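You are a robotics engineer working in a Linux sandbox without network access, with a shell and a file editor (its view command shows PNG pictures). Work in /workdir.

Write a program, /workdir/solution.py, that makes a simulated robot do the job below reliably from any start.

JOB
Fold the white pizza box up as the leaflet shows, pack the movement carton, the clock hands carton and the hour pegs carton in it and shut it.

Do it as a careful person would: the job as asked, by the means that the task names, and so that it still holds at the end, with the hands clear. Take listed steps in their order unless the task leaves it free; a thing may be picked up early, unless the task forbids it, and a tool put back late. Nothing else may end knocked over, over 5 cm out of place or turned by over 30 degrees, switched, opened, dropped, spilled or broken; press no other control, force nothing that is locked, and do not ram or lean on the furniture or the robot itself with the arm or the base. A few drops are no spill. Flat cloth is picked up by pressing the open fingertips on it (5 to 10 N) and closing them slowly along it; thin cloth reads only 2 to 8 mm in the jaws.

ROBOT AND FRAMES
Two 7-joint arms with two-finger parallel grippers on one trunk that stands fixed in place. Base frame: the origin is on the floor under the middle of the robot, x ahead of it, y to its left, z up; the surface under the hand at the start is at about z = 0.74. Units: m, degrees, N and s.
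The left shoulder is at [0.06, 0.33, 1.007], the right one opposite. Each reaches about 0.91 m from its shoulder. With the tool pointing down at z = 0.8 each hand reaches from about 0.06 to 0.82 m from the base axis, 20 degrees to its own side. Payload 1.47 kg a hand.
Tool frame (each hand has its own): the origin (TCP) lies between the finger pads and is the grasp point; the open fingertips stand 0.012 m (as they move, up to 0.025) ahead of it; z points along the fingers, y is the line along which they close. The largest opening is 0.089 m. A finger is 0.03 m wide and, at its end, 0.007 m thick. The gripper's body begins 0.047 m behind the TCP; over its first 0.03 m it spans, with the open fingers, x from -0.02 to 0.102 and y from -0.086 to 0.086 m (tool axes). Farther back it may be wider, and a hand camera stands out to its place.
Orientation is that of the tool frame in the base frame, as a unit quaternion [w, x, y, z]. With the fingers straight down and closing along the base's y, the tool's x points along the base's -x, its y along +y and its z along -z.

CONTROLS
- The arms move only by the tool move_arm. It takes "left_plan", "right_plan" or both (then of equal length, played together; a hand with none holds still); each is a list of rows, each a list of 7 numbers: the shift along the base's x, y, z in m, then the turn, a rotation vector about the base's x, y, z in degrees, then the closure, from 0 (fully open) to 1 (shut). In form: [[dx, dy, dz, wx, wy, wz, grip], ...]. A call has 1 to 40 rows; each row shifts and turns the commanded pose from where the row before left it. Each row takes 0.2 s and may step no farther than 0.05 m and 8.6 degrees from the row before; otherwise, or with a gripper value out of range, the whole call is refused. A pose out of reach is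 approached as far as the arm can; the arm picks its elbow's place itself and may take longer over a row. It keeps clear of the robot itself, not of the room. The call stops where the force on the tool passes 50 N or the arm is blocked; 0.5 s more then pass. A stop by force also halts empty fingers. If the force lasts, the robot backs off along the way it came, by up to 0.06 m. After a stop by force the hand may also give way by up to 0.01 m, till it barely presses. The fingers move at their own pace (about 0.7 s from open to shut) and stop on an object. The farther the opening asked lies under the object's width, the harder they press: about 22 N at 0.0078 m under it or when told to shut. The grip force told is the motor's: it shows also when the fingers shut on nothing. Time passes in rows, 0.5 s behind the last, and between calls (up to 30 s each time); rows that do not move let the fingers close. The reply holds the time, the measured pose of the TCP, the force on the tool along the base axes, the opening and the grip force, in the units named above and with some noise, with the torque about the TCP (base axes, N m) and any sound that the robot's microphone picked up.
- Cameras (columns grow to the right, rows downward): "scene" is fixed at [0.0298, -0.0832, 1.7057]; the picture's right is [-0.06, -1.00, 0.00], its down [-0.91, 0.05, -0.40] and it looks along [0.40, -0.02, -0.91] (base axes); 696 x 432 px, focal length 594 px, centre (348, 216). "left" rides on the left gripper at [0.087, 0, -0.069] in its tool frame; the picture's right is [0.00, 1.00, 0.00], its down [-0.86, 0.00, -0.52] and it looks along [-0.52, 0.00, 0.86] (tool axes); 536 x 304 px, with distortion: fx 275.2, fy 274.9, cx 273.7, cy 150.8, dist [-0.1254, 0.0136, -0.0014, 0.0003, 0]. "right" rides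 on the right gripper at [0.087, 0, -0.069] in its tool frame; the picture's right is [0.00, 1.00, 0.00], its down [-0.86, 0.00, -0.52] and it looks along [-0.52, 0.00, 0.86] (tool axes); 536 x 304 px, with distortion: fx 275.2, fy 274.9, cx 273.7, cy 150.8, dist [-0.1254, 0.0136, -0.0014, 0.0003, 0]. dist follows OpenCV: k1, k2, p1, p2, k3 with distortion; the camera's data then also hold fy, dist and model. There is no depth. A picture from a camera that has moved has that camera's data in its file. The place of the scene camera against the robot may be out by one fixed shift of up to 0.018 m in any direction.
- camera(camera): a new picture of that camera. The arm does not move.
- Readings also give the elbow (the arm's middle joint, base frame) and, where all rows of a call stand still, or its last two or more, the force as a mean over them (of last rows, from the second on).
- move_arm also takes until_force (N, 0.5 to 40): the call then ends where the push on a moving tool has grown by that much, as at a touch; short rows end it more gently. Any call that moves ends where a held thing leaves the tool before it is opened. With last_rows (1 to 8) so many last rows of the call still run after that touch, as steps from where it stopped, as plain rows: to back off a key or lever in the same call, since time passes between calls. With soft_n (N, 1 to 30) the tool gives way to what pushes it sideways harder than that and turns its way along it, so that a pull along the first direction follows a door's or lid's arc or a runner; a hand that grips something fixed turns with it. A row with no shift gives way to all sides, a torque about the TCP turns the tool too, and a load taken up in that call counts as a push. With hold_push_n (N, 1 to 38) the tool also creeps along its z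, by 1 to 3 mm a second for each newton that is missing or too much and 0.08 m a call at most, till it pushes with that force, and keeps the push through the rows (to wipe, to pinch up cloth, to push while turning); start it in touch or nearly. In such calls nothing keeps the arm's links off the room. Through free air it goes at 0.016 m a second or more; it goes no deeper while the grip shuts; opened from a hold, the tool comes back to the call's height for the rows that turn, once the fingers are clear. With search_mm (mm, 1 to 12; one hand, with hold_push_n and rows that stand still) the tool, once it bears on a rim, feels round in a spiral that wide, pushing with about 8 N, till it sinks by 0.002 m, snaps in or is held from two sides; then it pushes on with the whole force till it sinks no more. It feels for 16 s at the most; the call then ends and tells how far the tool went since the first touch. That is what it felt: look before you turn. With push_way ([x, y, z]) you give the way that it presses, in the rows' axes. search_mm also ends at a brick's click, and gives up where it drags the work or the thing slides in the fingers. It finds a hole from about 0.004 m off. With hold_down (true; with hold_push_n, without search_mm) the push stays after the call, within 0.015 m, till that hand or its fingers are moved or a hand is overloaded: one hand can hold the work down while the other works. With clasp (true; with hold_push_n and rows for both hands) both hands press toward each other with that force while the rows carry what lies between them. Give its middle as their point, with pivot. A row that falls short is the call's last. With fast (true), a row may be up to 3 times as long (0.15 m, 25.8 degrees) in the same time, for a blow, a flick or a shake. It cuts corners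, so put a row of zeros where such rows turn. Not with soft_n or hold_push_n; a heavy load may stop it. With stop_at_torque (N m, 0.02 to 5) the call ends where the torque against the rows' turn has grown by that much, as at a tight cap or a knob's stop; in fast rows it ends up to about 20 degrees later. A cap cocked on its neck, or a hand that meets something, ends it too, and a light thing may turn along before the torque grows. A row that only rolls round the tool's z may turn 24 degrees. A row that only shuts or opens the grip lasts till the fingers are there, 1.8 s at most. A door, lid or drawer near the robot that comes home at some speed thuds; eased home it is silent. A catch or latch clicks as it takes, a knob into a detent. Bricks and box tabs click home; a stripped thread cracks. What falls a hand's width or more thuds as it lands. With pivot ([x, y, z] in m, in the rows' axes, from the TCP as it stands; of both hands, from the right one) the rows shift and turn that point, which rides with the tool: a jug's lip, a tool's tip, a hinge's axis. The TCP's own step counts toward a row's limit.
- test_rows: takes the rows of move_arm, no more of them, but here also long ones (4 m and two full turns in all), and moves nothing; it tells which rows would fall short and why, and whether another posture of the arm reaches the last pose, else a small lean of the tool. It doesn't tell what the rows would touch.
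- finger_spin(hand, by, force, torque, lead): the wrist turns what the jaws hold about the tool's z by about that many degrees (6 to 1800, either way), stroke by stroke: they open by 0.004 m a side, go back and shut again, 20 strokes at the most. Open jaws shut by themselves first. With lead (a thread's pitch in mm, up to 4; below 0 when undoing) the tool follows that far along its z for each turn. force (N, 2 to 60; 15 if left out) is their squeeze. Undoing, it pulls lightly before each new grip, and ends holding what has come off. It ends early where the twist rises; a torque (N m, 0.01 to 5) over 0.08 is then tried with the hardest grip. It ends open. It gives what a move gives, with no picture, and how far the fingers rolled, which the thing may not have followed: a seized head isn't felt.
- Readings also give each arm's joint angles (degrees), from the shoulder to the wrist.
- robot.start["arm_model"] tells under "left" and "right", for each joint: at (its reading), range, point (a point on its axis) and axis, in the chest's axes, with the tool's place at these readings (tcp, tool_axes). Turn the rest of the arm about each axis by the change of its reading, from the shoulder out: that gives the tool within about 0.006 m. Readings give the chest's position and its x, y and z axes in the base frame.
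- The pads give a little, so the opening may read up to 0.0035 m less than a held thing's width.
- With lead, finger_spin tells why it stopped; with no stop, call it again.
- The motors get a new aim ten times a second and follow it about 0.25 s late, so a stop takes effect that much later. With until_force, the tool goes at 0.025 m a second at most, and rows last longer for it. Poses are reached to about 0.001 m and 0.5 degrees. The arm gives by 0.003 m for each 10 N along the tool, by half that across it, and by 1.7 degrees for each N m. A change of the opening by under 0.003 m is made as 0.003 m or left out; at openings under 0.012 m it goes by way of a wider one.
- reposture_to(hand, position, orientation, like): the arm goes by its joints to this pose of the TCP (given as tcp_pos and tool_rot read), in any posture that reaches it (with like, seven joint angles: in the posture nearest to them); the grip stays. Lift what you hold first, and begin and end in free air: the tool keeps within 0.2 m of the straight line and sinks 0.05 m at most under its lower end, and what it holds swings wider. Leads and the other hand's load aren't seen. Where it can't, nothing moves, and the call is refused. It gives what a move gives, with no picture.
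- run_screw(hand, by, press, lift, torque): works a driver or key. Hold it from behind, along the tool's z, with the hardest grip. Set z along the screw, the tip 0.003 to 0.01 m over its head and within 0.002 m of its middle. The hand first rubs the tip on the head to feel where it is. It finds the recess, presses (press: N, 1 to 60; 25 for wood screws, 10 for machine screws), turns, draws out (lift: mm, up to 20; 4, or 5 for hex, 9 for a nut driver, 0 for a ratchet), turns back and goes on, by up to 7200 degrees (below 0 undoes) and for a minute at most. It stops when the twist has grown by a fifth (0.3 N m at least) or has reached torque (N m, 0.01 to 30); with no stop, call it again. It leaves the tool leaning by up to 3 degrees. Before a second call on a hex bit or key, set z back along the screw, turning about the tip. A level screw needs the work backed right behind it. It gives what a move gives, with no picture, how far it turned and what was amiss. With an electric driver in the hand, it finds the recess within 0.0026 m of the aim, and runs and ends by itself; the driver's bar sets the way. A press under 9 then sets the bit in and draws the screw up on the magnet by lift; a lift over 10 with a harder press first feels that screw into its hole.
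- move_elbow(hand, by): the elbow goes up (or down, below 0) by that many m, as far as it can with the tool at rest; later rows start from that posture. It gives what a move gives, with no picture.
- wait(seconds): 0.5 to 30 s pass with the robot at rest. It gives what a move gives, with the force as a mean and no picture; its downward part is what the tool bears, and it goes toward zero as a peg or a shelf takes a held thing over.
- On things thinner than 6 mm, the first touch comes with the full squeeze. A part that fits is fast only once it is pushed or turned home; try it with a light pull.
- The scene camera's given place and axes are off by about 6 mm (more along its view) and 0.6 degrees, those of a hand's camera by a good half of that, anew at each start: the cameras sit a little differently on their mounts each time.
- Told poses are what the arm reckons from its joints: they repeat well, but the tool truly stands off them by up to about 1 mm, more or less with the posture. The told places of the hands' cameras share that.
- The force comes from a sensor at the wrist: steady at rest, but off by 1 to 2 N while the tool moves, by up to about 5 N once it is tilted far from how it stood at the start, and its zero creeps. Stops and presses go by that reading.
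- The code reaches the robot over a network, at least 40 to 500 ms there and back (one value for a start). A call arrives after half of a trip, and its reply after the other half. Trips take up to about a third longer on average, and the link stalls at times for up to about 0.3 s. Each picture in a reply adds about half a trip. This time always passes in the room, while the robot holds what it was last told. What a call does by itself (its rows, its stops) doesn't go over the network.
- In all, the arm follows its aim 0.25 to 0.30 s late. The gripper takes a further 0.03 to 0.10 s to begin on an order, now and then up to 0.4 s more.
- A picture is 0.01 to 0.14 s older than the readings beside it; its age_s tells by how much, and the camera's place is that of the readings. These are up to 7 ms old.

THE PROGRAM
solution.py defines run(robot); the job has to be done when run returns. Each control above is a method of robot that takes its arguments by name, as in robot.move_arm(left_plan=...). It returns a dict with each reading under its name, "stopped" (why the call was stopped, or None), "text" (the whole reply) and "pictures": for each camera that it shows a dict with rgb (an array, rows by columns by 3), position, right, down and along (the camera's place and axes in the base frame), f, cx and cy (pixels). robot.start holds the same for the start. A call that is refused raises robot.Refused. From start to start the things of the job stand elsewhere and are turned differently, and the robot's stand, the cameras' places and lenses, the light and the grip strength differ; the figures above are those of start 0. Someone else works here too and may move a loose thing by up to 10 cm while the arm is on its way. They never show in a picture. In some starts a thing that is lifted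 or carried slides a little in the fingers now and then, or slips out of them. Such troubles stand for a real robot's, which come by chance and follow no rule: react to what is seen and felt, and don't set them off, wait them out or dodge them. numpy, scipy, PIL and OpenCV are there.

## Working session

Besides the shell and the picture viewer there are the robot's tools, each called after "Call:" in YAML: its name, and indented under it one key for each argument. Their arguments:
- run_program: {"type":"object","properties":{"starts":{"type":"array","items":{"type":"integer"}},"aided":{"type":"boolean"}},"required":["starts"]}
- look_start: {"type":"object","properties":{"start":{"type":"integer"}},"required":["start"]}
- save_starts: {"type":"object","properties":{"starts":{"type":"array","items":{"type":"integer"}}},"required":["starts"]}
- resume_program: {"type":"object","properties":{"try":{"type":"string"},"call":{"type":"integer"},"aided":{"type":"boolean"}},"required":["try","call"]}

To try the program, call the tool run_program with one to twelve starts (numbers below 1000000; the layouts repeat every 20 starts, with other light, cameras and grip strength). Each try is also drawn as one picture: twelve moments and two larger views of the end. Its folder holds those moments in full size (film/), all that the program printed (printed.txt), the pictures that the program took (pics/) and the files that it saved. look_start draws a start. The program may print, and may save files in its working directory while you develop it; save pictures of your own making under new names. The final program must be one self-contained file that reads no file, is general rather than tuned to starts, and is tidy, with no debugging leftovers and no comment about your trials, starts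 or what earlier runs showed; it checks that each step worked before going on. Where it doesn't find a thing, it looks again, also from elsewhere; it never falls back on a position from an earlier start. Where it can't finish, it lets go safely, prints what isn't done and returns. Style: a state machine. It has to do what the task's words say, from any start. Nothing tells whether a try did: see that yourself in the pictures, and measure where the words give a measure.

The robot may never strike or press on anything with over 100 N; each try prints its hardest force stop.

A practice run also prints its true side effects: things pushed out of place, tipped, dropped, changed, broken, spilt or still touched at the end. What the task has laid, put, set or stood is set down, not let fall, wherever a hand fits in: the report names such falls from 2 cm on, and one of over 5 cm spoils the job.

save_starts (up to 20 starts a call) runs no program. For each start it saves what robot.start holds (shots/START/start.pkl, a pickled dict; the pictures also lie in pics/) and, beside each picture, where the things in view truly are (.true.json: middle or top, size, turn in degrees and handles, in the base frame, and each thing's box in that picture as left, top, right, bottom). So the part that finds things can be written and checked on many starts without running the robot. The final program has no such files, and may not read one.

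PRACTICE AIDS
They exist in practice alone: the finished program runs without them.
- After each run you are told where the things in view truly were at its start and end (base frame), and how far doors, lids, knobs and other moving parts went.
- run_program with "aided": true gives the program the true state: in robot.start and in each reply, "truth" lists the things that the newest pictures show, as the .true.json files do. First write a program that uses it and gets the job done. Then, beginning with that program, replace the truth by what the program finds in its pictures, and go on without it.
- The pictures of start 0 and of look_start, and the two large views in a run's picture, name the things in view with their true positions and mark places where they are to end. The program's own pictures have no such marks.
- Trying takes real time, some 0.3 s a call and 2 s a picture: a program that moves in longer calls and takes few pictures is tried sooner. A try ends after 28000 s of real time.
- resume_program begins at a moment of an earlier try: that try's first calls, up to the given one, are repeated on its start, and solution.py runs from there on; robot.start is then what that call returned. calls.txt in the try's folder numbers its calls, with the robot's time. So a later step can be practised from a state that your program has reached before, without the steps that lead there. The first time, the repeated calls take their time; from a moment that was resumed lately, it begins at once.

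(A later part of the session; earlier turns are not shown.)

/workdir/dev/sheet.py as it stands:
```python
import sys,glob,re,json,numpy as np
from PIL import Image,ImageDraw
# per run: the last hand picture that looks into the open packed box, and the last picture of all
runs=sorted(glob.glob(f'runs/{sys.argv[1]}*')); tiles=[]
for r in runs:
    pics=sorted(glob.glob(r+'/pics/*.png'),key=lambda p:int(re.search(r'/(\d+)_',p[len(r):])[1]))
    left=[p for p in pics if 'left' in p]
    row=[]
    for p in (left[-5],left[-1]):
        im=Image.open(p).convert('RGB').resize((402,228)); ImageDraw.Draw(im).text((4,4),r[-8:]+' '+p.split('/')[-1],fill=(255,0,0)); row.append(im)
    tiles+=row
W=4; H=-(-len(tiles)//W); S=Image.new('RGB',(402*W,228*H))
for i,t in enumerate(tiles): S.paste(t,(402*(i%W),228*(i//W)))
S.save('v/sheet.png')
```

View /workdir/v/a.png

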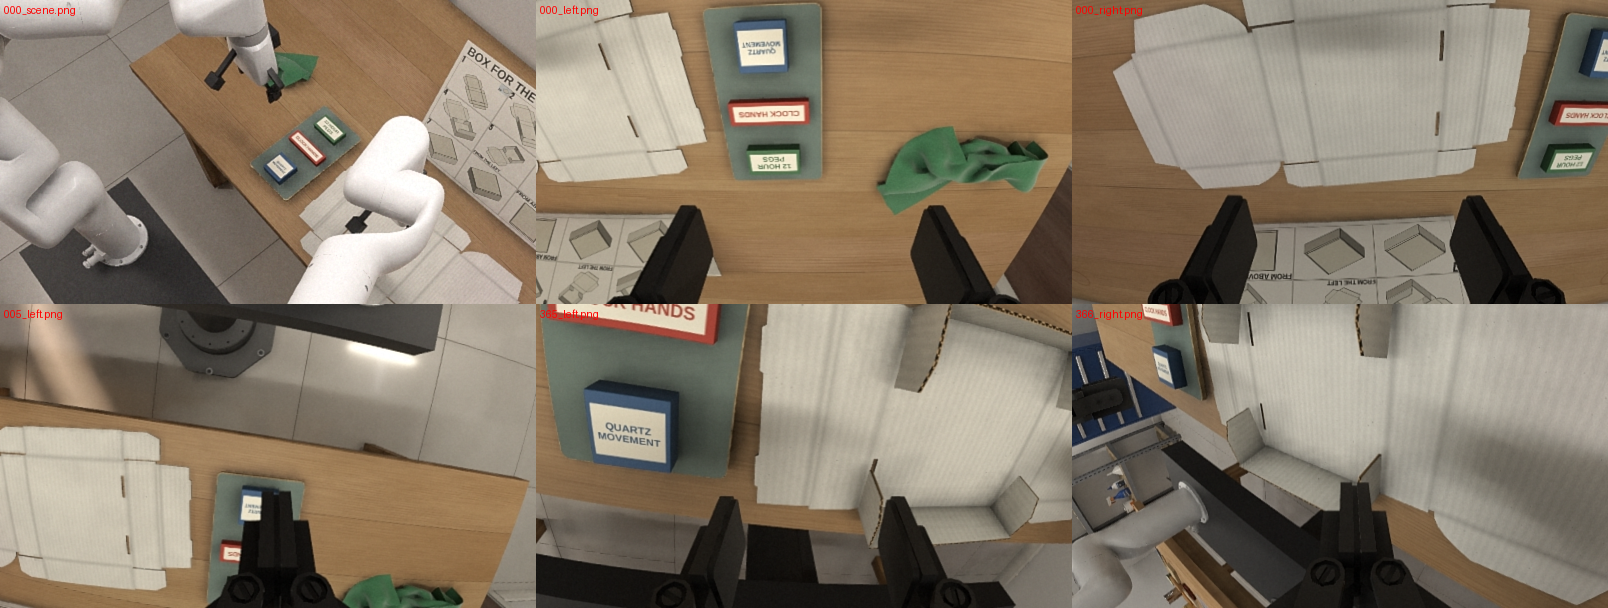

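```bash
cd /workdir; sed -n 1,125p src/e_scene.py
```

```text
# ---------------------------------------------------------------- the table and what is on it

CELL = 4.0
MAP_CORNER = vec(60, -900)
MAP_POINTS = np.dstack([*np.mgrid[60:1000:CELL, -900:700:CELL], np.zeros((235, 400))])
LEAFLET_HALF, LEAFLET_HEIGHT, LEAFLET_DEPTH, LEAFLET_LEAN = 210, 265, 195, 27
CLUTTER_HEIGHT = 36


def cells(points):
    """Map pixels (column, row) of world points."""
    return ((points[..., :2] - MAP_CORNER) / CELL)[..., ::-1]


def table_map(views):
    """Seen from above: 1 where something lies, -1 where any view shows bare wood, else 0."""
    wood, seen = np.zeros((2, *MAP_POINTS.shape[:2]), bool)
    for view in views:
        pixels = view.project(MAP_POINTS)
        clear, rgb = sample(view.clear, pixels) > 0.99, sample(view.rgb, pixels)
        red, green = rgb[..., 0], rgb[..., 1]
        brown = sample(view.pale, pixels) < np.minimum(0.15 * view.wood[0], 0.16 * red)
        wood |= clear & brown & (green > 0.7 * red) & (red > 25)
        seen |= clear
    return np.where(wood, -1, seen).astype(np.float32)


def near_edge(covered):
    """The x at which the wood begins."""
    wood = (covered[:, abs(MAP_POINTS[0, :, 1]) < 500] < 0).mean(1)
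    begins = np.convolve(wood, np.repeat([1, -1], 8), "valid")[:90].argmax() + 7.5
    return MAP_CORNER[0] + CELL * begins


def stencil(outlines, shape, shift=0):
    mask = np.zeros(shape, np.uint8)
    for outline in outlines:
        corners = np.round((cells(outline) + shift) * 16).astype(np.int32)
        cv2.fillConvexPoly(mask, cv2.convexHull(corners), 1, shift=4)
    return mask


def distances_from(mask):
    return CELL * (cv2.distanceTransform(1 - mask, cv2.DIST_L2, 5) - 0.5)


def best_place(covered, outlines, yaws, unknown=(), within=None):
    """Score (up to 2) and place at which outlines fit the map best: covered inside, bare
    around. Nothing counts inside the unknown outlines; within masks the places to try."""
    half = int(max(np.linalg.norm(outline[:, :2], axis=1).max() for outline in outlines) / CELL) + 6
    padded, shape = np.pad(covered, half), (2 * half + 1,) * 2
    shift = half - cells(np.zeros(3))
    best = (-np.inf, None)
    for yaw in yaws:
        inside, left_out = (stencil([to_world((0, 0, yaw), outline) for outline in group], shape, shift)
                            for group in (outlines, unknown))
        around = cv2.dilate(inside, np.ones((9, 9))) & ~inside & ~left_out
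        pattern = (inside / inside.sum() - around / around.sum()).astype(np.float32)
        _, score, _, (column, row) = cv2.minMaxLoc(cv2.matchTemplate(padded, pattern, cv2.TM_CCORR), within)
        if score > best[0]:
            best = (score, vec(*MAP_POINTS[row, column, :2], wrap(yaw)))
    return best


def rectangle(x0, x1, half):
    return np.array([(x0, -half, 0), (x1, -half, 0), (x1, half, 0), (x0, half, 0)], float)


def find_box(views, last=None):
    """The flat blank anywhere, or the box as it was last seen within 150 mm of that place; None
    if it is not in the views. A raised lid hides some of the table behind the box."""
    covered, box = table_map(views), last or Box((0, 0, 0))
    covered[MAP_POINTS[..., 0] < near_edge(covered)] = 0
    within = np.uint8(np.linalg.norm(MAP_POINTS[..., :2] - box.place[:2], axis=-1) < 150) if last else None
    outlines = box.but(place=(0, 0, 0)).outlines()
    low = [outline for outline in outlines if outline[:, 2].max() < 60]
    behind = [rectangle(-160, 160, 140) - 230 * Y] * (len(low) < len(outlines))
    yaws = box.place[2] + (np.arange(-45, 46, 3) if last else np.arange(0, 360, 3))
    score, place = best_place(covered, low, yaws, behind, within)
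    return box.but(place=place) if score > 1.1 else None


class Surroundings:
    """What hands and box have to keep clear of: table edge, leaflet and low things."""

    def __init__(self, views, box):
        covered = table_map(views)
        self.edge = near_edge(covered)
        own = cv2.dilate(stencil(box.outlines(), covered.shape), np.ones((5, 5))) > 0
        covered[own | (MAP_POINTS[..., 0] < self.edge + 8)] = -1
        score, self.leaflet = best_place(covered, [rectangle(0, 40, LEAFLET_HALF)], np.arange(-30, 31, 1.5),
                                         unknown=[rectangle(20, 80, LEAFLET_HALF + 40)])
        if score < 1.3:
            raise Trouble("the leaflet is not in view")
        clutter = cv2.morphologyEx((covered > 0).astype(np.uint8), cv2.MORPH_OPEN, np.ones((3, 3)))
        self.free = distances_from(cv2.morphologyEx(clutter, cv2.MORPH_CLOSE, np.ones((13, 13))))

    def add(self, outlines):
        self.free = np.minimum(self.free, distances_from(stencil(outlines, self.free.shape)))

    def leaflet_hit(self, eye, rays):
        start, ways = to_local(self.leaflet, eye), rays @ turn(Z, self.leaflet[2])
        face = vec(-cos(LEAFLET_LEAN), 0, sin(LEAFLET_LEAN))
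        far = -(start @ face) / (ways @ face - 1e-9)
        _, aside, height = (start + far[:, None] * ways).T
        return (far > 0) & (abs(aside) < LEAFLET_HALF) & (height > 0) & (height < LEAFLET_HEIGHT)

    def room(self, points):
        """How far points are from the leaflet and from the low things."""
        depth, aside, height = np.moveaxis(to_local(self.leaflet, points), -1, 0)
        face = height * sin(LEAFLET_LEAN) - depth * cos(LEAFLET_LEAN)
        beyond = np.stack([face, abs(aside) - LEAFLET_HALF, height - LEAFLET_HEIGHT, depth - LEAFLET_DEPTH])
        leaflet = np.linalg.norm(beyond.clip(0), axis=0) + np.minimum(beyond.max(0), 0)
        column, row = np.moveaxis(np.round(cells(points)).astype(int), -1, 0)
        free = self.free[row.clip(0, self.free.shape[0] - 1), column.clip(0, self.free.shape[1] - 1)]
        return leaflet, np.hypot(free.clip(0), (height - CLUTTER_HEIGHT).clip(0))


# ---------------------------------------------------------------- the cartons

Carton = namedtuple("Carton", "name size channel spot")
CARTONS = [Carton("movement carton", vec(58, 58, 22), 2, vec(30, 33, 90)),
           Carton("clock hands carton", vec(105, 32, 16), 0, vec(-57, -4, 90)),
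           Carton("hour pegs carton", vec(75, 42, 18), 1, vec(30, -40, 0))]
WAYS_ROUND = np.array([heading(angle)[:2] for angle in range(0, 360, 10)])
```

```bash
cd /workdir; ls; cmp solution.py keep/solution_106.py && echo same; wc -l solution.py src/*; export OMP_NUM_THREADS=1 OPENBLAS_NUM_THREADS=1; python3 dev/sheet.py 107
```

```text
dev
keep
pics
runs
shots
solution.py
src
start0
v
same
  2259 solution.py
   124 src/a_geometry.py
   127 src/b_box.py
    55 src/c_arm.py
   271 src/d_vision.py
   257 src/e_scene.py
   207 src/f_hand.py
   178 src/g_plan.py
   344 src/h_folds.py
   690 src/i_job.py
  4512 total
```

```bash
cd /workdir; cat src/e_scene.py
```

```text
# ---------------------------------------------------------------- the table and what is on it

CELL = 4.0
MAP_CORNER = vec(60, -900)
MAP_POINTS = np.dstack([*np.mgrid[60:1000:CELL, -900:700:CELL], np.zeros((235, 400))])
LEAFLET_HALF, LEAFLET_HEIGHT, LEAFLET_DEPTH, LEAFLET_LEAN = 210, 265, 195, 27
CLUTTER_HEIGHT = 36


def cells(points):
    """Map pixels (column, row) of world points."""
    return ((points[..., :2] - MAP_CORNER) / CELL)[..., ::-1]


def table_map(views):
    """Seen from above: 1 where something lies, -1 where any view shows bare wood, else 0."""
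    wood, seen = np.zeros((2, *MAP_POINTS.shape[:2]), bool)
    for view in views:
        pixels = view.project(MAP_POINTS)
        clear, rgb = sample(view.clear, pixels) > 0.99, sample(view.rgb, pixels)
        red, green = rgb[..., 0], rgb[..., 1]
        brown = sample(view.pale, pixels) < np.minimum(0.15 * view.wood[0], 0.16 * red)
        wood |= clear & brown & (green > 0.7 * red) & (red > 25)
        seen |= clear
    return np.where(wood, -1, seen).astype(np.float32)


def near_edge(covered):
    """The x at which the wood begins."""
    wood = (covered[:, abs(MAP_POINTS[0, :, 1]) < 500] < 0).mean(1)
    begins = np.convolve(wood, np.repeat([1, -1], 8), "valid")[:90].argmax() + 7.5
    return MAP_CORNER[0] + CELL * begins


def stencil(outlines, shape, shift=0):
    mask = np.zeros(shape, np.uint8)
    for outline in outlines:
        corners = np.round((cells(outline) + shift) * 16).astype(np.int32)
        cv2.fillConvexPoly(mask, cv2.convexHull(corners), 1, shift=4)
    return mask


def distances_from(mask):
    return CELL * (cv2.distanceTransform(1 - mask, cv2.DIST_L2, 5) - 0.5)


def best_place(covered, outlines, yaws, unknown=(), within=None):
    """Score (up to 2) and place at which outlines fit the map best: covered inside, bare
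    around. Nothing counts inside the unknown outlines; within masks the places to try."""
    half = int(max(np.linalg.norm(outline[:, :2], axis=1).max() for outline in outlines) / CELL) + 6
    padded, shape = np.pad(covered, half), (2 * half + 1,) * 2
    shift = half - cells(np.zeros(3))
    best = (-np.inf, None)
    for yaw in yaws:
        inside, left_out = (stencil([to_world((0, 0, yaw), outline) for outline in group], shape, shift)
                            for group in (outlines, unknown))
        around = cv2.dilate(inside, np.ones((9, 9))) & ~inside & ~left_out
        pattern = (inside / inside.sum() - around / around.sum()).astype(np.float32)
        _, score, _, (column, row) = cv2.minMaxLoc(cv2.matchTemplate(padded, pattern, cv2.TM_CCORR), within)
        if score > best[0]:
            best = (score, vec(*MAP_POINTS[row, column, :2], wrap(yaw)))
    return best


def rectangle(x0, x1, half):
    return np.array([(x0, -half, 0), (x1, -half, 0), (x1, half, 0), (x0, half, 0)], float)


def find_box(views, last=None):
    """The flat blank anywhere, or the box as it was last seen within 150 mm of that place; None
    if it is not in the views. A raised lid hides some of the table behind the box."""
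    covered, box = table_map(views), last or Box((0, 0, 0))
    covered[MAP_POINTS[..., 0] < near_edge(covered)] = 0
    within = np.uint8(np.linalg.norm(MAP_POINTS[..., :2] - box.place[:2], axis=-1) < 150) if last else None
    outlines = box.but(place=(0, 0, 0)).outlines()
    low = [outline for outline in outlines if outline[:, 2].max() < 60]
    behind = [rectangle(-160, 160, 140) - 230 * Y] * (len(low) < len(outlines))
    yaws = box.place[2] + (np.arange(-45, 46, 3) if last else np.arange(0, 360, 3))
    score, place = best_place(covered, low, yaws, behind, within)
    return box.but(place=place) if score > 1.1 else None


class Surroundings:
    """What hands and box have to keep clear of: table edge, leaflet and low things."""

    def __init__(self, views, box):
        covered = table_map(views)
        self.edge = near_edge(covered)
        own = cv2.dilate(stencil(box.outlines(), covered.shape), np.ones((5, 5))) > 0
        covered[own | (MAP_POINTS[..., 0] < self.edge + 8)] = -1
        score, self.leaflet = best_place(covered, [rectangle(0, 40, LEAFLET_HALF)], np.arange(-30, 31, 1.5),
                                         unknown=[rectangle(20, 80, LEAFLET_HALF + 40)])
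        if score < 1.3:
            raise Trouble("the leaflet is not in view")
        clutter = cv2.morphologyEx((covered > 0).astype(np.uint8), cv2.MORPH_OPEN, np.ones((3, 3)))
        self.free = distances_from(cv2.morphologyEx(clutter, cv2.MORPH_CLOSE, np.ones((13, 13))))

    def add(self, outlines):
        self.free = np.minimum(self.free, distances_from(stencil(outlines, self.free.shape)))

    def leaflet_hit(self, eye, rays):
        start, ways = to_local(self.leaflet, eye), rays @ turn(Z, self.leaflet[2])
        face = vec(-cos(LEAFLET_LEAN), 0, sin(LEAFLET_LEAN))
        far = -(start @ face) / (ways @ face - 1e-9)
        _, aside, height = (start + far[:, None] * ways).T
        return (far > 0) & (abs(aside) < LEAFLET_HALF) & (height > 0) & (height < LEAFLET_HEIGHT)

    def room(self, points):
        """How far points are from the leaflet and from the low things."""
        depth, aside, height = np.moveaxis(to_local(self.leaflet, points), -1, 0)
        face = height * sin(LEAFLET_LEAN) - depth * cos(LEAFLET_LEAN)
        beyond = np.stack([face, abs(aside) - LEAFLET_HALF, height - LEAFLET_HEIGHT, depth - LEAFLET_DEPTH])
        leaflet = np.linalg.norm(beyond.clip(0), axis=0) + np.minimum(beyond.max(0), 0)
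        column, row = np.moveaxis(np.round(cells(points)).astype(int), -1, 0)
        free = self.free[row.clip(0, self.free.shape[0] - 1), column.clip(0, self.free.shape[1] - 1)]
        return leaflet, np.hypot(free.clip(0), (height - CLUTTER_HEIGHT).clip(0))


# ---------------------------------------------------------------- the cartons

Carton = namedtuple("Carton", "name size channel spot")
CARTONS = [Carton("movement carton", vec(58, 58, 22), 2, vec(30, 33, 90)),
           Carton("clock hands carton", vec(105, 32, 16), 0, vec(-57, -4, 90)),
           Carton("hour pegs carton", vec(75, 42, 18), 1, vec(30, -40, 0))]
WAYS_ROUND = np.array([heading(angle)[:2] for angle in range(0, 360, 10)])
BLOCK_CORNERS = np.array(list(itertools.product((-0.5, 0.5), repeat=3)))


def block_corners(size, middle, axes):
    return middle + (BLOCK_CORNERS * size) @ axes.T


def ways_up(size):
    """Orders of a carton's edges, height last, in which it fits under the lid."""
    return [order for order in ([0, 1, 2], [0, 2, 1]) if size[order[2]] < 45]


class Sighting(namedtuple("Sighting", "place floor size misfit tilt", defaults=[np.inf, np.zeros(3)])):
    """A carton as if it lay flat on a floor, and the rotation vector that tips it about its middle."""

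    @classmethod
    def of_block(cls, size, middle, axes, misfit):
        order = max(ways_up(size), key=lambda order: abs(axes[2, order[2]]))
        up = axes[:, order[2]] * math.copysign(1, axes[2, order[2]])
        tilt = unit(np.cross(Z, up)) * math.degrees(math.acos(min(up[2], 1)))
        place = vec(*middle[:2], heading_of(axes[:, 0] @ turn_by(tilt)))
        return cls(place, middle[2] - size[order[2]] / 2, size[order], misfit, tilt)

    @property
    def askew(self):
        return np.linalg.norm(self.tilt) > 12 or self.tilt.any() and self.floor > 18

    @property
    def middle(self):
        return vec(*self.place[:2], self.floor + self.size[2] / 2)

    @property
    def axes(self):
        return turn_by(self.tilt) @ turn(Z, self.place[2])

    @property
    def corners(self):
        return block_corners(self.size, self.middle, self.axes)


def carton_outlines(view, carton):
    """Outlines (pixels) of the patches of the carton's colour, and whether they carry a pale label."""
    rgb = cv2.GaussianBlur(view.rgb, (0, 0), 0.7) + 3
    red, green, blue = np.moveaxis(rgb, -1, 0)
    mask = [(red > 1.5 * green) & (red > 1.5 * blue),
            (green > 1.18 * red) & (green > 1.11 * blue),
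            (blue > 1.3 * red) & (blue > 1.13 * green)][carton.channel] & (rgb.max(-1) > 22)
    mask = cv2.morphologyEx(mask.astype(np.uint8), cv2.MORPH_CLOSE, np.ones((3, 3)))
    for contour in cv2.findContours(mask, cv2.RETR_EXTERNAL, cv2.CHAIN_APPROX_SIMPLE)[0]:
        hull = cv2.convexHull(contour)
        if cv2.contourArea(hull) > 300:
            inside = cv2.fillConvexPoly(np.zeros_like(mask), hull, 1) > 0
            label = inside & (mask == 0) & (rgb.min(-1) > 0.6 * rgb.max(-1))
            yield hull[:, 0].astype(float), label.sum() > 0.12 * inside.sum()


class Patch:
    """An outline in a view: where it would lie at a height, how far it reaches in each way round,
    and whether it is whole there or may be cut short."""

    def __init__(self, view, box, outline, height):
        spans, rays = outline @ WAYS_ROUND.T, view.rays(outline)
        self.points = view.eye + rays * ((height - view.eye[2]) / np.minimum(rays[:, 2:], -0.1))
        whole = (sample(view.clear, outline[None])[0] > 0.99) & (box.hits(view.eye, self.points, grow=4).min(1) > 0)
        self.whole = (whole & np.roll(whole, 1) & np.roll(whole, -1))[spans.argmax(0)]
        self.view, self.reaches, self.scale = view, spans.max(0) + 0.5, max(np.ptp(spans, axis=0).mean() / 90, 1)

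    def misses(self, corners, blur=0.7):
        miss = (self.view.project(corners) @ WAYS_ROUND.T).max(0) - self.reaches - blur
        return np.where(self.whole | (miss < 0), miss, 0.1 * miss)


def fit_flat(patch, size, floor, doubt):
    """Where a block of that size lies if the patch is its own; doubt is how unsure the height of
    its floor is."""
    (x, y), (length, width), yaw = cv2.minAreaRect(patch.points[:, :2].astype(np.float32))
    if patch.whole.sum() < 8 or not 0.6 < max(length, width) / size[0] < 1.7:
        return Sighting(None, floor, size)

    def misses(values):
        return np.append(patch.misses(Sighting(values[:3], values[3], size).corners, values[4]),
                         [(values[3] - floor) / doubt, 5 * (values[4] - 0.7)])

    fit = least_squares(misses, [x, y, yaw + 90 * (width > length), floor, 0.7], loss="soft_l1", max_nfev=30)
    misfit = np.sqrt(np.mean(fit.fun ** 2)) / patch.scale + 1 - patch.whole.mean() + abs(fit.x[3] - floor) / 40
    return Sighting(fit.x[:3], fit.x[3], size, misfit)


def find_carton(views, box, carton, floor=8, doubt=5):
    """The best sighting of a carton that lies flat or on its side, or None."""
    sightings = []
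    for view in views:
        for outline, labelled in carton_outlines(view, carton):
            for size in carton.size[ways_up(carton.size)[:2 - labelled]]:
                sighting = fit_flat(Patch(view, box, outline, floor + 0.6 * size[2]), size, floor, doubt)
                sightings.append(sighting._replace(misfit=sighting.misfit + 1.2 * (not labelled)))
    return min((s for s in sightings if s.misfit < 3 and s.floor > -10), key=lambda s: s.misfit, default=None)


def fit_block(patches, size, middle, turns):
    """The pose of a block that fits the patches best, from the likeliest of some first guesses. Its
    lowest corner is likely to be down on something."""
    def misses(values, axes):
        corners = block_corners(size, values[:3], turn_by(values[3:]) @ axes)
        return np.hstack([(corners[:, 2].min() - 6) / 6, *(patch.misses(corners) / patch.scale for patch in patches)])

    start = vec(*middle, 0, 0, 0)
    fit, axes = min(((least_squares(misses, start, args=[axes], loss="soft_l1", max_nfev=25), axes)
                     for axes in sorted(turns, key=lambda axes: abs(misses(start, axes)).sum())[:10]),
                    key=lambda entry: entry[0].cost)
    return Sighting.of_block(size, fit.x[:3], turn_by(fit.x[3:]) @ axes, np.sqrt(2 * fit.cost / len(fit.fun)))


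def find_askew(views, box, carton, last=None):
    """A carton in any pose, where two or more views show it or about as it was last seen; else None."""
    patches = [Patch(view, box, outline, 12) for view in views for outline, _ in carton_outlines(view, carton)]
    patches = sorted((patch for patch in patches if patch.whole.any()), key=lambda patch: -patch.whole.sum())
    turns = [turn(Z, yaw) @ turn(axis, tilt) for yaw in range(0, 180, 30)
             for axis, tilts in ((X, (-45, 45, 90)), (Y, range(-60, 91, 30))) for tilt in tilts]
    sightings = []
    while patches:
        group = [p for p in patches if np.linalg.norm(p.points.mean(0) - patches[0].points.mean(0)) < 90]
        patches = [patch for patch in patches if patch not in group]
        group = list({patch.view: patch for patch in sorted(group, key=lambda patch: patch.reaches.sum())}.values())
        if last:
            sightings.append(fit_block(group, last.size, last.middle, [last.axes]))
        elif len(group) > 1 and sum(patch.whole.sum() for patch in group) > 24:
            sights = unit(np.array([patch.points.mean(0) - patch.view.eye for patch in group]))
            across = np.eye(3) - sights[:, :, None] * sights[:, None]
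            middle = np.linalg.solve(across.sum(0), sum(a @ patch.view.eye for a, patch in zip(across, group)))
            sightings.append(fit_block(group, carton.size, middle, turns))
    return min((s for s in sightings if s.misfit < 1.6 and -10 < s.floor < 70), key=lambda s: s.misfit, default=None)
```

View /workdir/v/sheet.png

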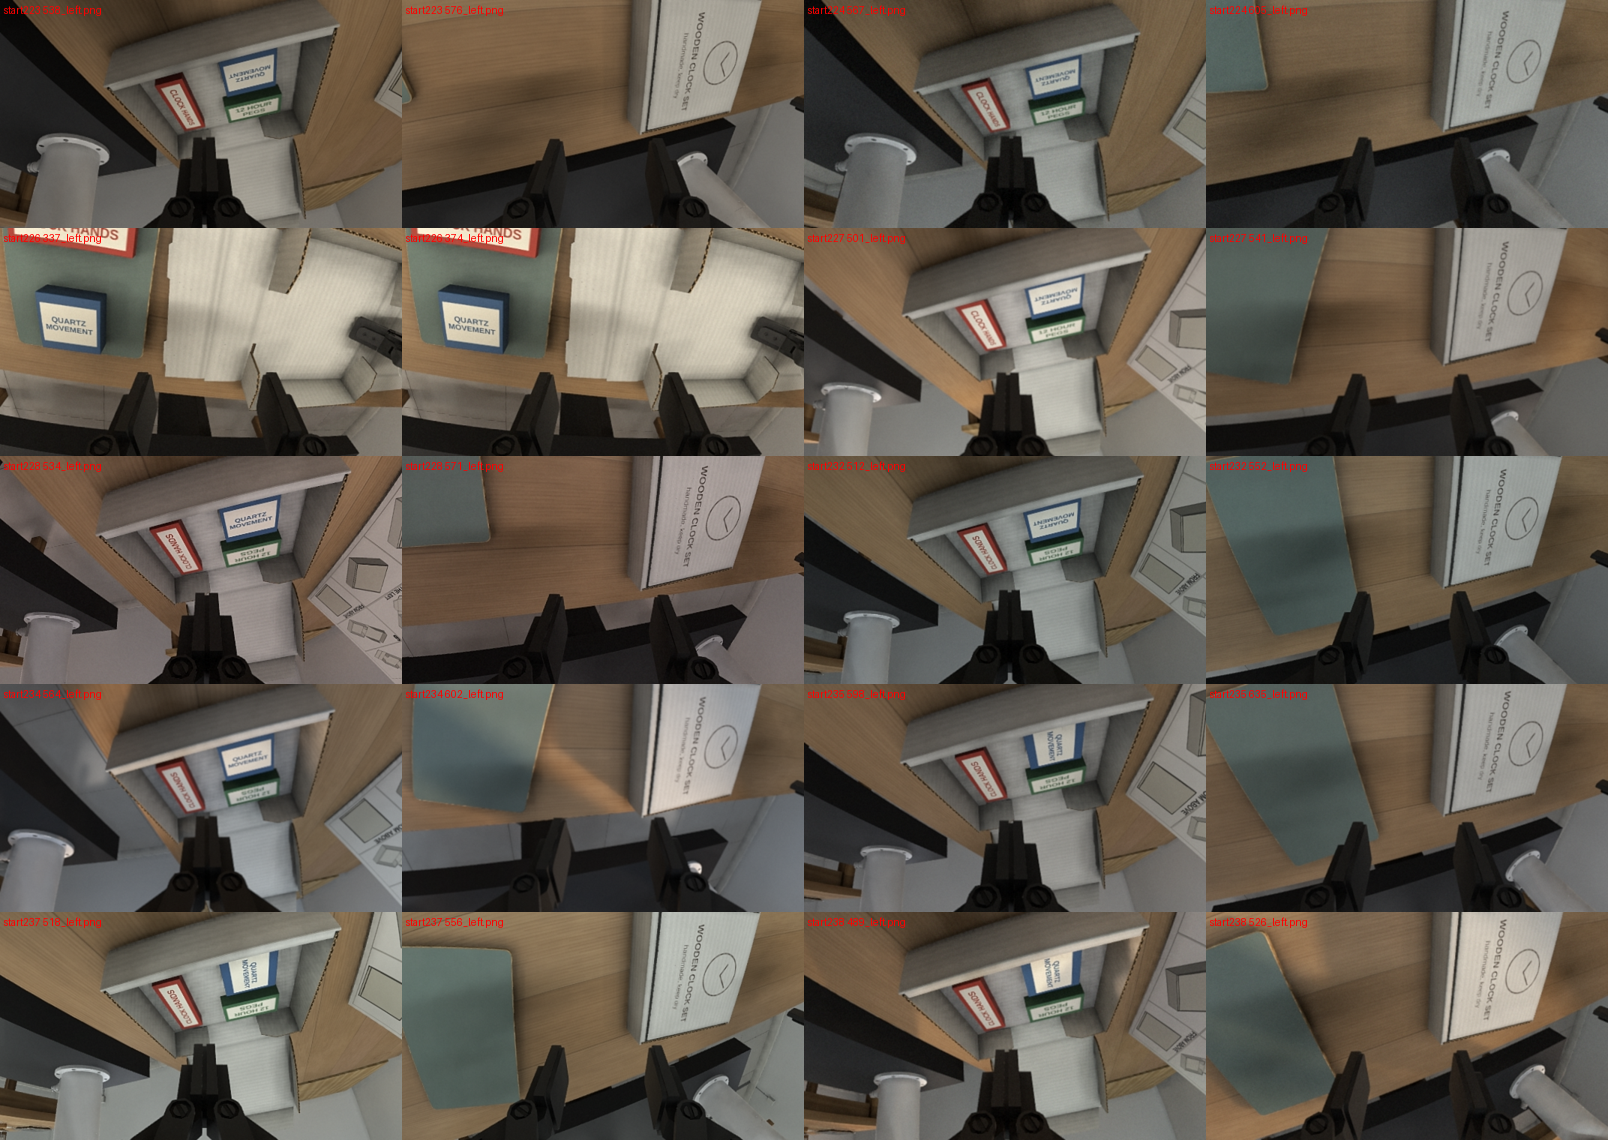

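```bash
cd /workdir; cat src/f_hand.py src/g_plan.py
```

```text
# ---------------------------------------------------------------- moving a hand

JOINT_STIFFNESS = vec(1500, 1500, 1000, 1000, 1000, 800, 800)
TOOL_GIVE = vec(0.15, 0.15, 0.3)
REST_POSTURE = [-32, -20, 0, 130, 0, 45, 0]
MOST_BEND = 29  # an arm that gives by much more than this counts as blocked


class Hand:
    """One arm. play() takes poses in world axes; everything else is in the box's axes."""

    def __init__(self, job, name):
        self.job, self.name = job, name
        self.model = job.robot.start["arm_model"][name]
        self.chest = vec(*job.robot.start["chest position"]) * 1000 - TABLE
        self.shoulder = self.chest + vec(*self.model["point"][1]) * 1000
        self.side = np.sign(self.shoulder[1])
        self.mount = np.zeros(8)
        self.opening = min(self.told.opening, FULL_OPENING)
        self.holding = False

    @property
    def other(self):
        return next(hand for hand in self.job.hands if hand is not self)

    def reading(self, key):
        return np.array(self.job.reply[f"{self.name}_{key}"], float)

    @property
    def told(self):
        axes = Rotation.from_quat(np.roll(self.reading("tool_rot"), -1)).as_matrix()
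        return Pose(self.reading("tcp_pos") * 1000 - TABLE, axes, float(self.reading("width")) * 1000)

    @property
    def now(self):
        return self.told.shifted(vec(*self.mount[6:], 0))

    def is_near(self, pose):
        return (np.linalg.norm(pose.tcp - self.now.tcp) < 12 and pose.opening == self.opening
                and np.linalg.norm(turn_of(pose.axes @ self.now.axes.T)) < 4)

    def grips(self, width):
        return abs(self.told.opening - width) < 5 and self.reading("grasp_force") > 4

    def joints(self):
        """A point on each joint's axis and that axis, as the arm stands."""
        axes, origin, points, ways = np.eye(3), self.chest, [], []
        for angle, at, point, axis in zip(self.reading("joint angles"), self.model["at"],
                                          np.array(self.model["point"]) * 1000, unit(np.array(self.model["axis"]))):
            points.append(axes @ point + origin)
            ways.append(axes @ axis)
            axes = axes @ turn(axis, angle - at)
            origin = points[-1] - axes @ point
        return np.array(points), np.array(ways)

    def balls(self):
        points = self.joints()[0]
        return arm_balls(*self.now, points[5], points[3])

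    def roll(self):
        aside = (self.joints()[0][5] - self.now.tcp) @ self.now.axes
        return heading_of(-aside)

    def raise_elbow(self):
        """The elbow drifts aside as the arm moves; bring it back up, where plans take it to be."""
        if np.linalg.norm(arm_posture(self.shoulder, *self.now[:2])[1] - self.joints()[0][3]) > 50:
            self.job.call("move_elbow", hand=self.name, by=0.2)

    def unflip(self, pose):
        """If the wrist has flipped over, draw the hand back and take the arm by its joints to a pose
        in the posture that plans take it to have."""
        if abs(wrap(self.roll() - arm_posture(self.shoulder, *self.now[:2])[2])) < 85:
            return
        with contextlib.suppress(Trouble):
            high = raised(self.world_aim(), 230)
            self.play([high, high.shifted(X * min(0, 330 - high.tcp[0]))])
        self.job.call("reposture_to", hand=self.name, position=((pose.tcp + TABLE) / 1000).tolist(),
                      orientation=np.roll(Rotation.from_matrix(pose.axes).as_quat(), 1).tolist(), like=REST_POSTURE)

    def bearing(self, point):
        return heading_of(point - self.shoulder)

    def compliance(self):
        """The mm that the tool gives for each N on it, in world axes."""
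        points, ways = self.joints()
        levers, axes = np.cross(ways, self.now.tip() - points).T, self.now.axes
        return 1.05 * ((levers / JOINT_STIFFNESS) @ levers.T / 1000 + (axes * TOOL_GIVE) @ axes.T)

    def world_aim(self):
        """The commanded pose: where the tool would stand if nothing pushed it."""
        force = self.reading("force")
        bend = self.compliance() @ force if np.linalg.norm(force) > 1.6 else 0
        return self.now.shifted(-bend).opened(self.opening)

    def play(self, poses, step=40, swing=8, start=None, carrying=False, **options):
        """Move through poses in rows of at most step mm and swing degrees, as steps from start if
        that is given. True if the move ended at a touch that was asked for."""
        last, rows = start or self.world_aim(), []
        for pose in poses:
            shift, rotation = pose.tcp - last.tcp, turn_of(pose.axes @ last.axes.T)
            count = max(1, math.ceil(max(np.linalg.norm(shift) / step, np.linalg.norm(rotation) / swing) - 1e-6))
            grip = np.clip(1 - pose.opening / FULL_OPENING, 0, 1)
            rows += [[*map(float, [*shift / count / 1000, *rotation / count, grip])]] * count
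            last = pose
        self.opening, self.holding = last.opening, options.get("hold_down", False)
        while rows:
            reply = self.job.call("move_arm", **{f"{self.name}_plan": rows[:40]}, **options)
            stopped = reply["stopped"] or ""
            short = "".join(reply[key] for key in reply if "out of reach" in key)
            if short or "blocked" in stopped:
                self.job.planner.shun(self, last, "other arm" in short)
                raise Trouble(f"the {self.name} hand fell short in {short}" if short else stopped)
            if "as was asked" in stopped:
                return True
            if stopped and (carrying or "left the tool" not in stopped):
                raise Trouble(stopped)
            rows = rows[int(re.search(r"row (\d+)", stopped).group(1)) if stopped else 40:]
        return False

    @property
    def place(self):
        return self.job.box.place

    @property
    def pose(self):
        return self.now.in_local(self.place)

    @property
    def aim(self):
        return self.world_aim().in_local(self.place)

    @property
    def force(self):
        return self.reading("force") @ turn(Z, self.place[2])

    def give(self, force):
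        axes = turn(Z, self.place[2])
        return axes.T @ self.compliance() @ axes @ force

    def move(self, poses, start=None, push=None, **options):
        """Move through poses; with push, the hand also creeps on till it pushes with that force."""
        if push is not None:
            options.update(hold_push_n=float(np.linalg.norm(push)),
                           push_way=[*map(float, turn(Z, self.place[2]) @ unit(push))])
        return self.play([pose.in_world(self.place) for pose in poses],
                         start=start and start.in_world(self.place), **options)

    def shift(self, by, **options):
        return self.move([self.aim.shifted(by)], **options)

    def lower_to(self, pose):
        """Come down to a pose that should be in free air, ready to stop on anything in the way."""
        for _ in range(2):
            if not self.move([pose], step=10, until_force=6):
                return
        raise Trouble(f"the {self.name} hand met something on its way down")

    def touch_down(self, pose, force=3, step=3):
        """Feel for the surface that the hand should meet at a pose. A moving arm may read a force
        in free air, so a touch well above the pose only counts if it comes again and again."""
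        for _ in range(4):
            if not self.move([pose.shifted(-9 * Z)], step=step, until_force=force):
                raise Trouble(f"the {self.name} hand felt nothing under it")
            if self.pose.tcp[2] < pose.tcp[2] + 2:
                return
        raise Trouble(f"the {self.name} hand met something on its way down")

    def come_down_on(self, pose):
        self.move([withdrawn(pose, 65)])
        self.lower_to(withdrawn(pose, 18))
        self.touch_down(pose, force=4, step=4)

    def press(self, force, rows, **options):
        """Press straight down from a touch. Creeping all the way up to a force overshoots, so most
        of it is built up by bending the arm."""
        way, force = -unit(self.give(Z)), min(force, MOST_BEND / np.linalg.norm(self.give(Z)))
        for share in (0.4, 0.9):
            self.shift(self.give(-Z * max(share * force - self.force[2], 0)), step=4)
        self.move([self.aim] * rows, push=-force * way[2] * way, **options)

    def hold(self, pose, force):
        """Press the box down with the fingertips and keep pressing."""
        self.come_down_on(pose)
        self.press(force, 3, hold_down=True)

    def lift_off(self):
        """Take the push off before drawing back, so that nothing is dragged along."""
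        pose = self.now.opened(self.opening)
        self.play([pose, pose, pose.shifted(8 * Z), withdrawn(pose.shifted(8 * Z))])

    def retreat(self):
        """Let go of whatever the hand was doing, and take it up out of the way."""
        if self.holding:
            self.lift_off()
        elif self.now.tip()[2] < HOVER - 10:
            pose = self.now.opened(self.opening)
            if self.opening < self.now.opening - 3:
                pose = pose.opened(min(self.now.opening + 12, FULL_OPENING))
                self.play([pose] * 3)
            self.play([raised(pose)], step=15)

    def view(self):
        picture = self.job.robot.camera(camera=self.name)["pictures"][self.name]
        balls = np.vstack([np.column_stack([hand.balls(), RADII]) for hand in self.job.hands])
        return View(picture, self.mount, balls, self.job.around)


# ---------------------------------------------------------------- choosing hands, places and routes

AMPLE = 24
HOVER = 125
Choice = namedtuple("Choice", "hand poses cost detail")
Plan = namedtuple("Plan", "score margin place work hold")


def raised(pose, height=HOVER):
    return pose.shifted(Z * max(0, height - pose.tip()[2]))


def withdrawn(pose, height=HOVER):
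    """A pose drawn back along the fingers till their tips are that high."""
    return pose.shifted(pose.axes[:, 2] / pose.axes[2, 2] * max(0, height - pose.tip()[2]))


def sweep(start, goal, twist):
    """Poses from start to goal that roll about the tool's axis by about that twist."""
    tilt = np.cross(start.axes[:, 2], goal.axes[:, 2])
    angle = math.degrees(math.atan2(np.linalg.norm(tilt), start.axes[:, 2] @ goal.axes[:, 2]))
    rest = (turn(unit(tilt), angle) @ start.axes).T @ goal.axes
    twist += wrap(heading_of(rest[:, 0]) - twist)
    count = math.ceil(max(np.linalg.norm(goal.tcp - start.tcp) / 45, math.hypot(angle, twist) / 7.9, 1))
    return [Pose(start.tcp + (goal.tcp - start.tcp) * share,
                 turn(unit(tilt), angle * share) @ start.axes @ turn(Z, twist * share), goal.opening)
            for share in np.arange(1, count + 1) / count]


class Planner:
    """Judges poses by their margin: the mm by which they keep clear of limits and obstacles."""

    def __init__(self, job):
        self.job = job
        self.wariness = 0  # further mm that the arms keep between them
        self.shunned = []

    def shun(self, hand, pose, met_other_arm):
        """Keep plans away from a pose in world axes that the hand did not get to."""
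        self.shunned.append((hand, arm_balls(*pose, pose.tcp, pose.tcp)[:HAND]))
        self.wariness += 25 * met_other_arm

    def margins(self, hand, poses, places=np.zeros((1, 3)), passing=False):
        """For poses in box axes, at each place of the box: margins, and the arm's balls."""
        turns = np.array([turn(Z, yaw) for yaw in places[:, 2]])
        tcps, axes, openings = map(np.array, zip(*poses))
        tcps = tcps @ turns.transpose(0, 2, 1) + (places * (1, 1, 0))[:, None]
        axes = turns[:, None] @ axes
        wrist, elbow, _, slack = arm_posture(hand.shoulder, tcps, axes, 180 if passing else 145)
        balls = arm_balls(tcps, axes, np.broadcast_to(openings, slack.shape), wrist, elbow)
        gaps = [np.linalg.norm((balls - other.shoulder)[..., :2], axis=-1) - 65 for other in self.job.hands]
        gaps = [np.where(np.arange(len(RADII)) < HAND, gap, 1e3) for gap in gaps]
        if self.job.around:
            leaflet, low = self.job.around.room(balls)
            on_table = np.where(balls[..., 2] < 15, balls[..., 0] - self.job.around.edge + 20, 1e3)
            gaps += [leaflet, low + 14, on_table]
        for failed in (failed for owner, failed in self.shunned if owner is hand and not passing):
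            slack = np.minimum(slack, np.linalg.norm(balls[..., :HAND, :] - failed, axis=-1).max(-1) / 2 - 10)
        return np.minimum(slack + 20 * passing, (np.minimum.reduce(gaps) - RADII).min(-1)), balls

    def reach(self, hand, poses):
        """The margin of poses in world axes, whatever low things lie on the table."""
        tcps, axes, openings = map(np.array, zip(*poses))
        wrist, elbow, _, slack = arm_posture(hand.shoulder, tcps, axes)
        return min(slack.min(), (self.job.around.room(arm_balls(tcps, axes, openings, wrist, elbow))[0] - RADII).min())

    def clearance(self, hand, pose):
        """The margin of a pose in world axes, with the other hand where it is."""
        margins, balls = self.margins(hand, [pose])
        return min(margins.min(), arm_gap(balls, hand.other.balls()).min())

    def margins_of(self, choices, places):
        return np.column_stack([self.margins(c.hand, c.poses, places)[0].min(1) for c in choices])

    def best_at(self, place, works, holds):
        """The best way to work, and to hold with the other hand, with the box at this place."""
        best = Plan(-np.inf, -np.inf, place, None, None)
        for worker in self.job.hands:
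            options = [hold for hold in holds if hold.hand is not worker]
            if options:
                poses = [pose for hold in options for pose in hold.poses]
                held, held_balls = self.margins(options[0].hand, poses, place[None])
                held, costs = held.reshape(len(options), -1).min(1), vec(*(hold.cost for hold in options))
                held_balls = held_balls.reshape(len(options), -1, len(RADII), 3)
            for work in (work for work in works if work.hand is worker):
                margin, balls = self.margins(worker, work.poses, place[None])
                margin, hold, cost = min(margin.min(), AMPLE), None, work.cost
                if holds:
                    useful = np.flatnonzero(np.minimum(held, margin) - costs - cost > best.score) if options else []
                    if not len(useful):
                        continue
                    gaps = 0.7 * (arm_gap(held_balls[useful], balls).reshape(len(useful), -1).min(1) - self.wariness)
                    both = np.minimum(np.minimum(held[useful], gaps), margin)
                    k = (both - costs[useful]).argmax()
                    margin, hold, cost = both[k], options[useful[k]], cost + costs[useful[k]]
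                if margin - cost > best.score:
                    best = Plan(margin - cost, margin, place, work, hold)
        return best

    def free_places(self):
        """Places to which the box can slide straight without meeting anything or tipping."""
        box, around = self.job.box, self.job.around
        outline = box.but(place=(0, 0, 0)).points()[::3]

        def room(place):
            leaflet, low = around.room(to_world(place, outline))
            return min(leaflet.min(), low.min())

        least = min(room(box.place) - 1, 14)
        places = []
        for place in itertools.product(np.arange(110, 310, 15) + around.edge, range(-380, 60, 20), range(-24, 25, 8)):
            change = place - box.place
            change[2] = wrap(change[2])
            if (to_world(place, -140 * Y)[0] > around.edge + 90 and room(place) > 20
                    and all(room(box.place + share * change) > least for share in (0.1, 0.25, 0.5, 0.75))):
                places.append(place)
        return np.array(places).reshape(-1, 3)

    def best(self, works, holds):
        """The best plan, with the box where it lies if that is good enough."""
        here = self.job.box.place
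        best = self.best_at(here, works, holds)
        places = self.free_places() if best.margin < 8 else []
        if len(places):
            trouble = 6 + np.linalg.norm((places - here) * (1, 1, 3), axis=1) / 40
            bounds = (self.margins_of(works, places).clip(max=AMPLE) - [w.cost for w in works]).max(1) - trouble
            for i in np.argsort(-bounds)[:250]:
                if bounds[i] <= best.score or best.margin > 18:
                    break
                plan = self.best_at(places[i], works, holds)
                if plan.score - trouble[i] > best.score:
                    best = plan._replace(score=plan.score - trouble[i])
        return best

    def route(self, hand, start, roll, goal, other_balls, height=None):
        """Margin and poses of the best way from start to goal, by default high over the box."""
        tallest = max(outline[:, 2].max() for outline in self.job.box.outlines()) if self.job.box else 0
        height = height or max(HOVER - 15, tallest + 40)
        first, last = raised(start, height), raised(goal, height)
        twist = roll - arm_posture(hand.shoulder, *last[:2])[2]
        routes = [sweep(first, last, twist)]
        for via in (vec(400, last.tcp[1], height + 70), vec(420, hand.side * 300, height + 90)):
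            there, turned = (Pose(via, turn(Z, hand.bearing(via) - hand.bearing(end.tcp)) @ end.axes, end.opening)
                             for end in (first, last))
            routes.append(sweep(first, there, 0) + sweep(there, turned, twist) + sweep(turned, last, 0))
        judged = []
        for cost, poses in enumerate(routes):
            poses = [first, *poses, goal]
            margins, balls = self.margins(hand, poses, passing=True)
            margin = min(margins.min(), arm_gap(balls, other_balls).min(), AMPLE)
            judged.append((margin - 5 * cost, poses))
        return max(judged, key=lambda entry: entry[0])

    def routes(self, goals):
        """Moves, one hand at a time, that bring hands to their goals (world axes); a hand that is
        in the way goes aside first."""
        left, right = self.job.hands
        rests = {hand: self.job.rest_pose(hand) for hand in self.job.hands if not hand.holding}
        best = (-np.inf, [])
        for aside in ([], [left], [right], [left, right], [right, left]):
            if best[0] > 10 or any(hand not in rests for hand in aside):
                continue
            for order in itertools.permutations(goals):
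                state = {hand: (hand.world_aim(), hand.roll(), hand.balls()) for hand in self.job.hands}
                score, moves = AMPLE, []
                for hand, goal in [(hand, rests[hand]) for hand in aside] + [(hand, goals[hand]) for hand in order]:
                    margin, poses = self.route(hand, *state[hand][:2], goal, state[hand.other][2])
                    wrist, elbow, roll, _ = arm_posture(hand.shoulder, *goal[:2])
                    state[hand] = (goal, roll, arm_balls(*goal, wrist, elbow))
                    score = min(score, margin)
                    moves.append((hand, poses))
                if score - 2 * len(aside) > best[0]:
                    best = (score - 2 * len(aside), moves)
        if best[0] < -30:
            raise Trouble("there is no clear way for the hands")
        return best[1]
```

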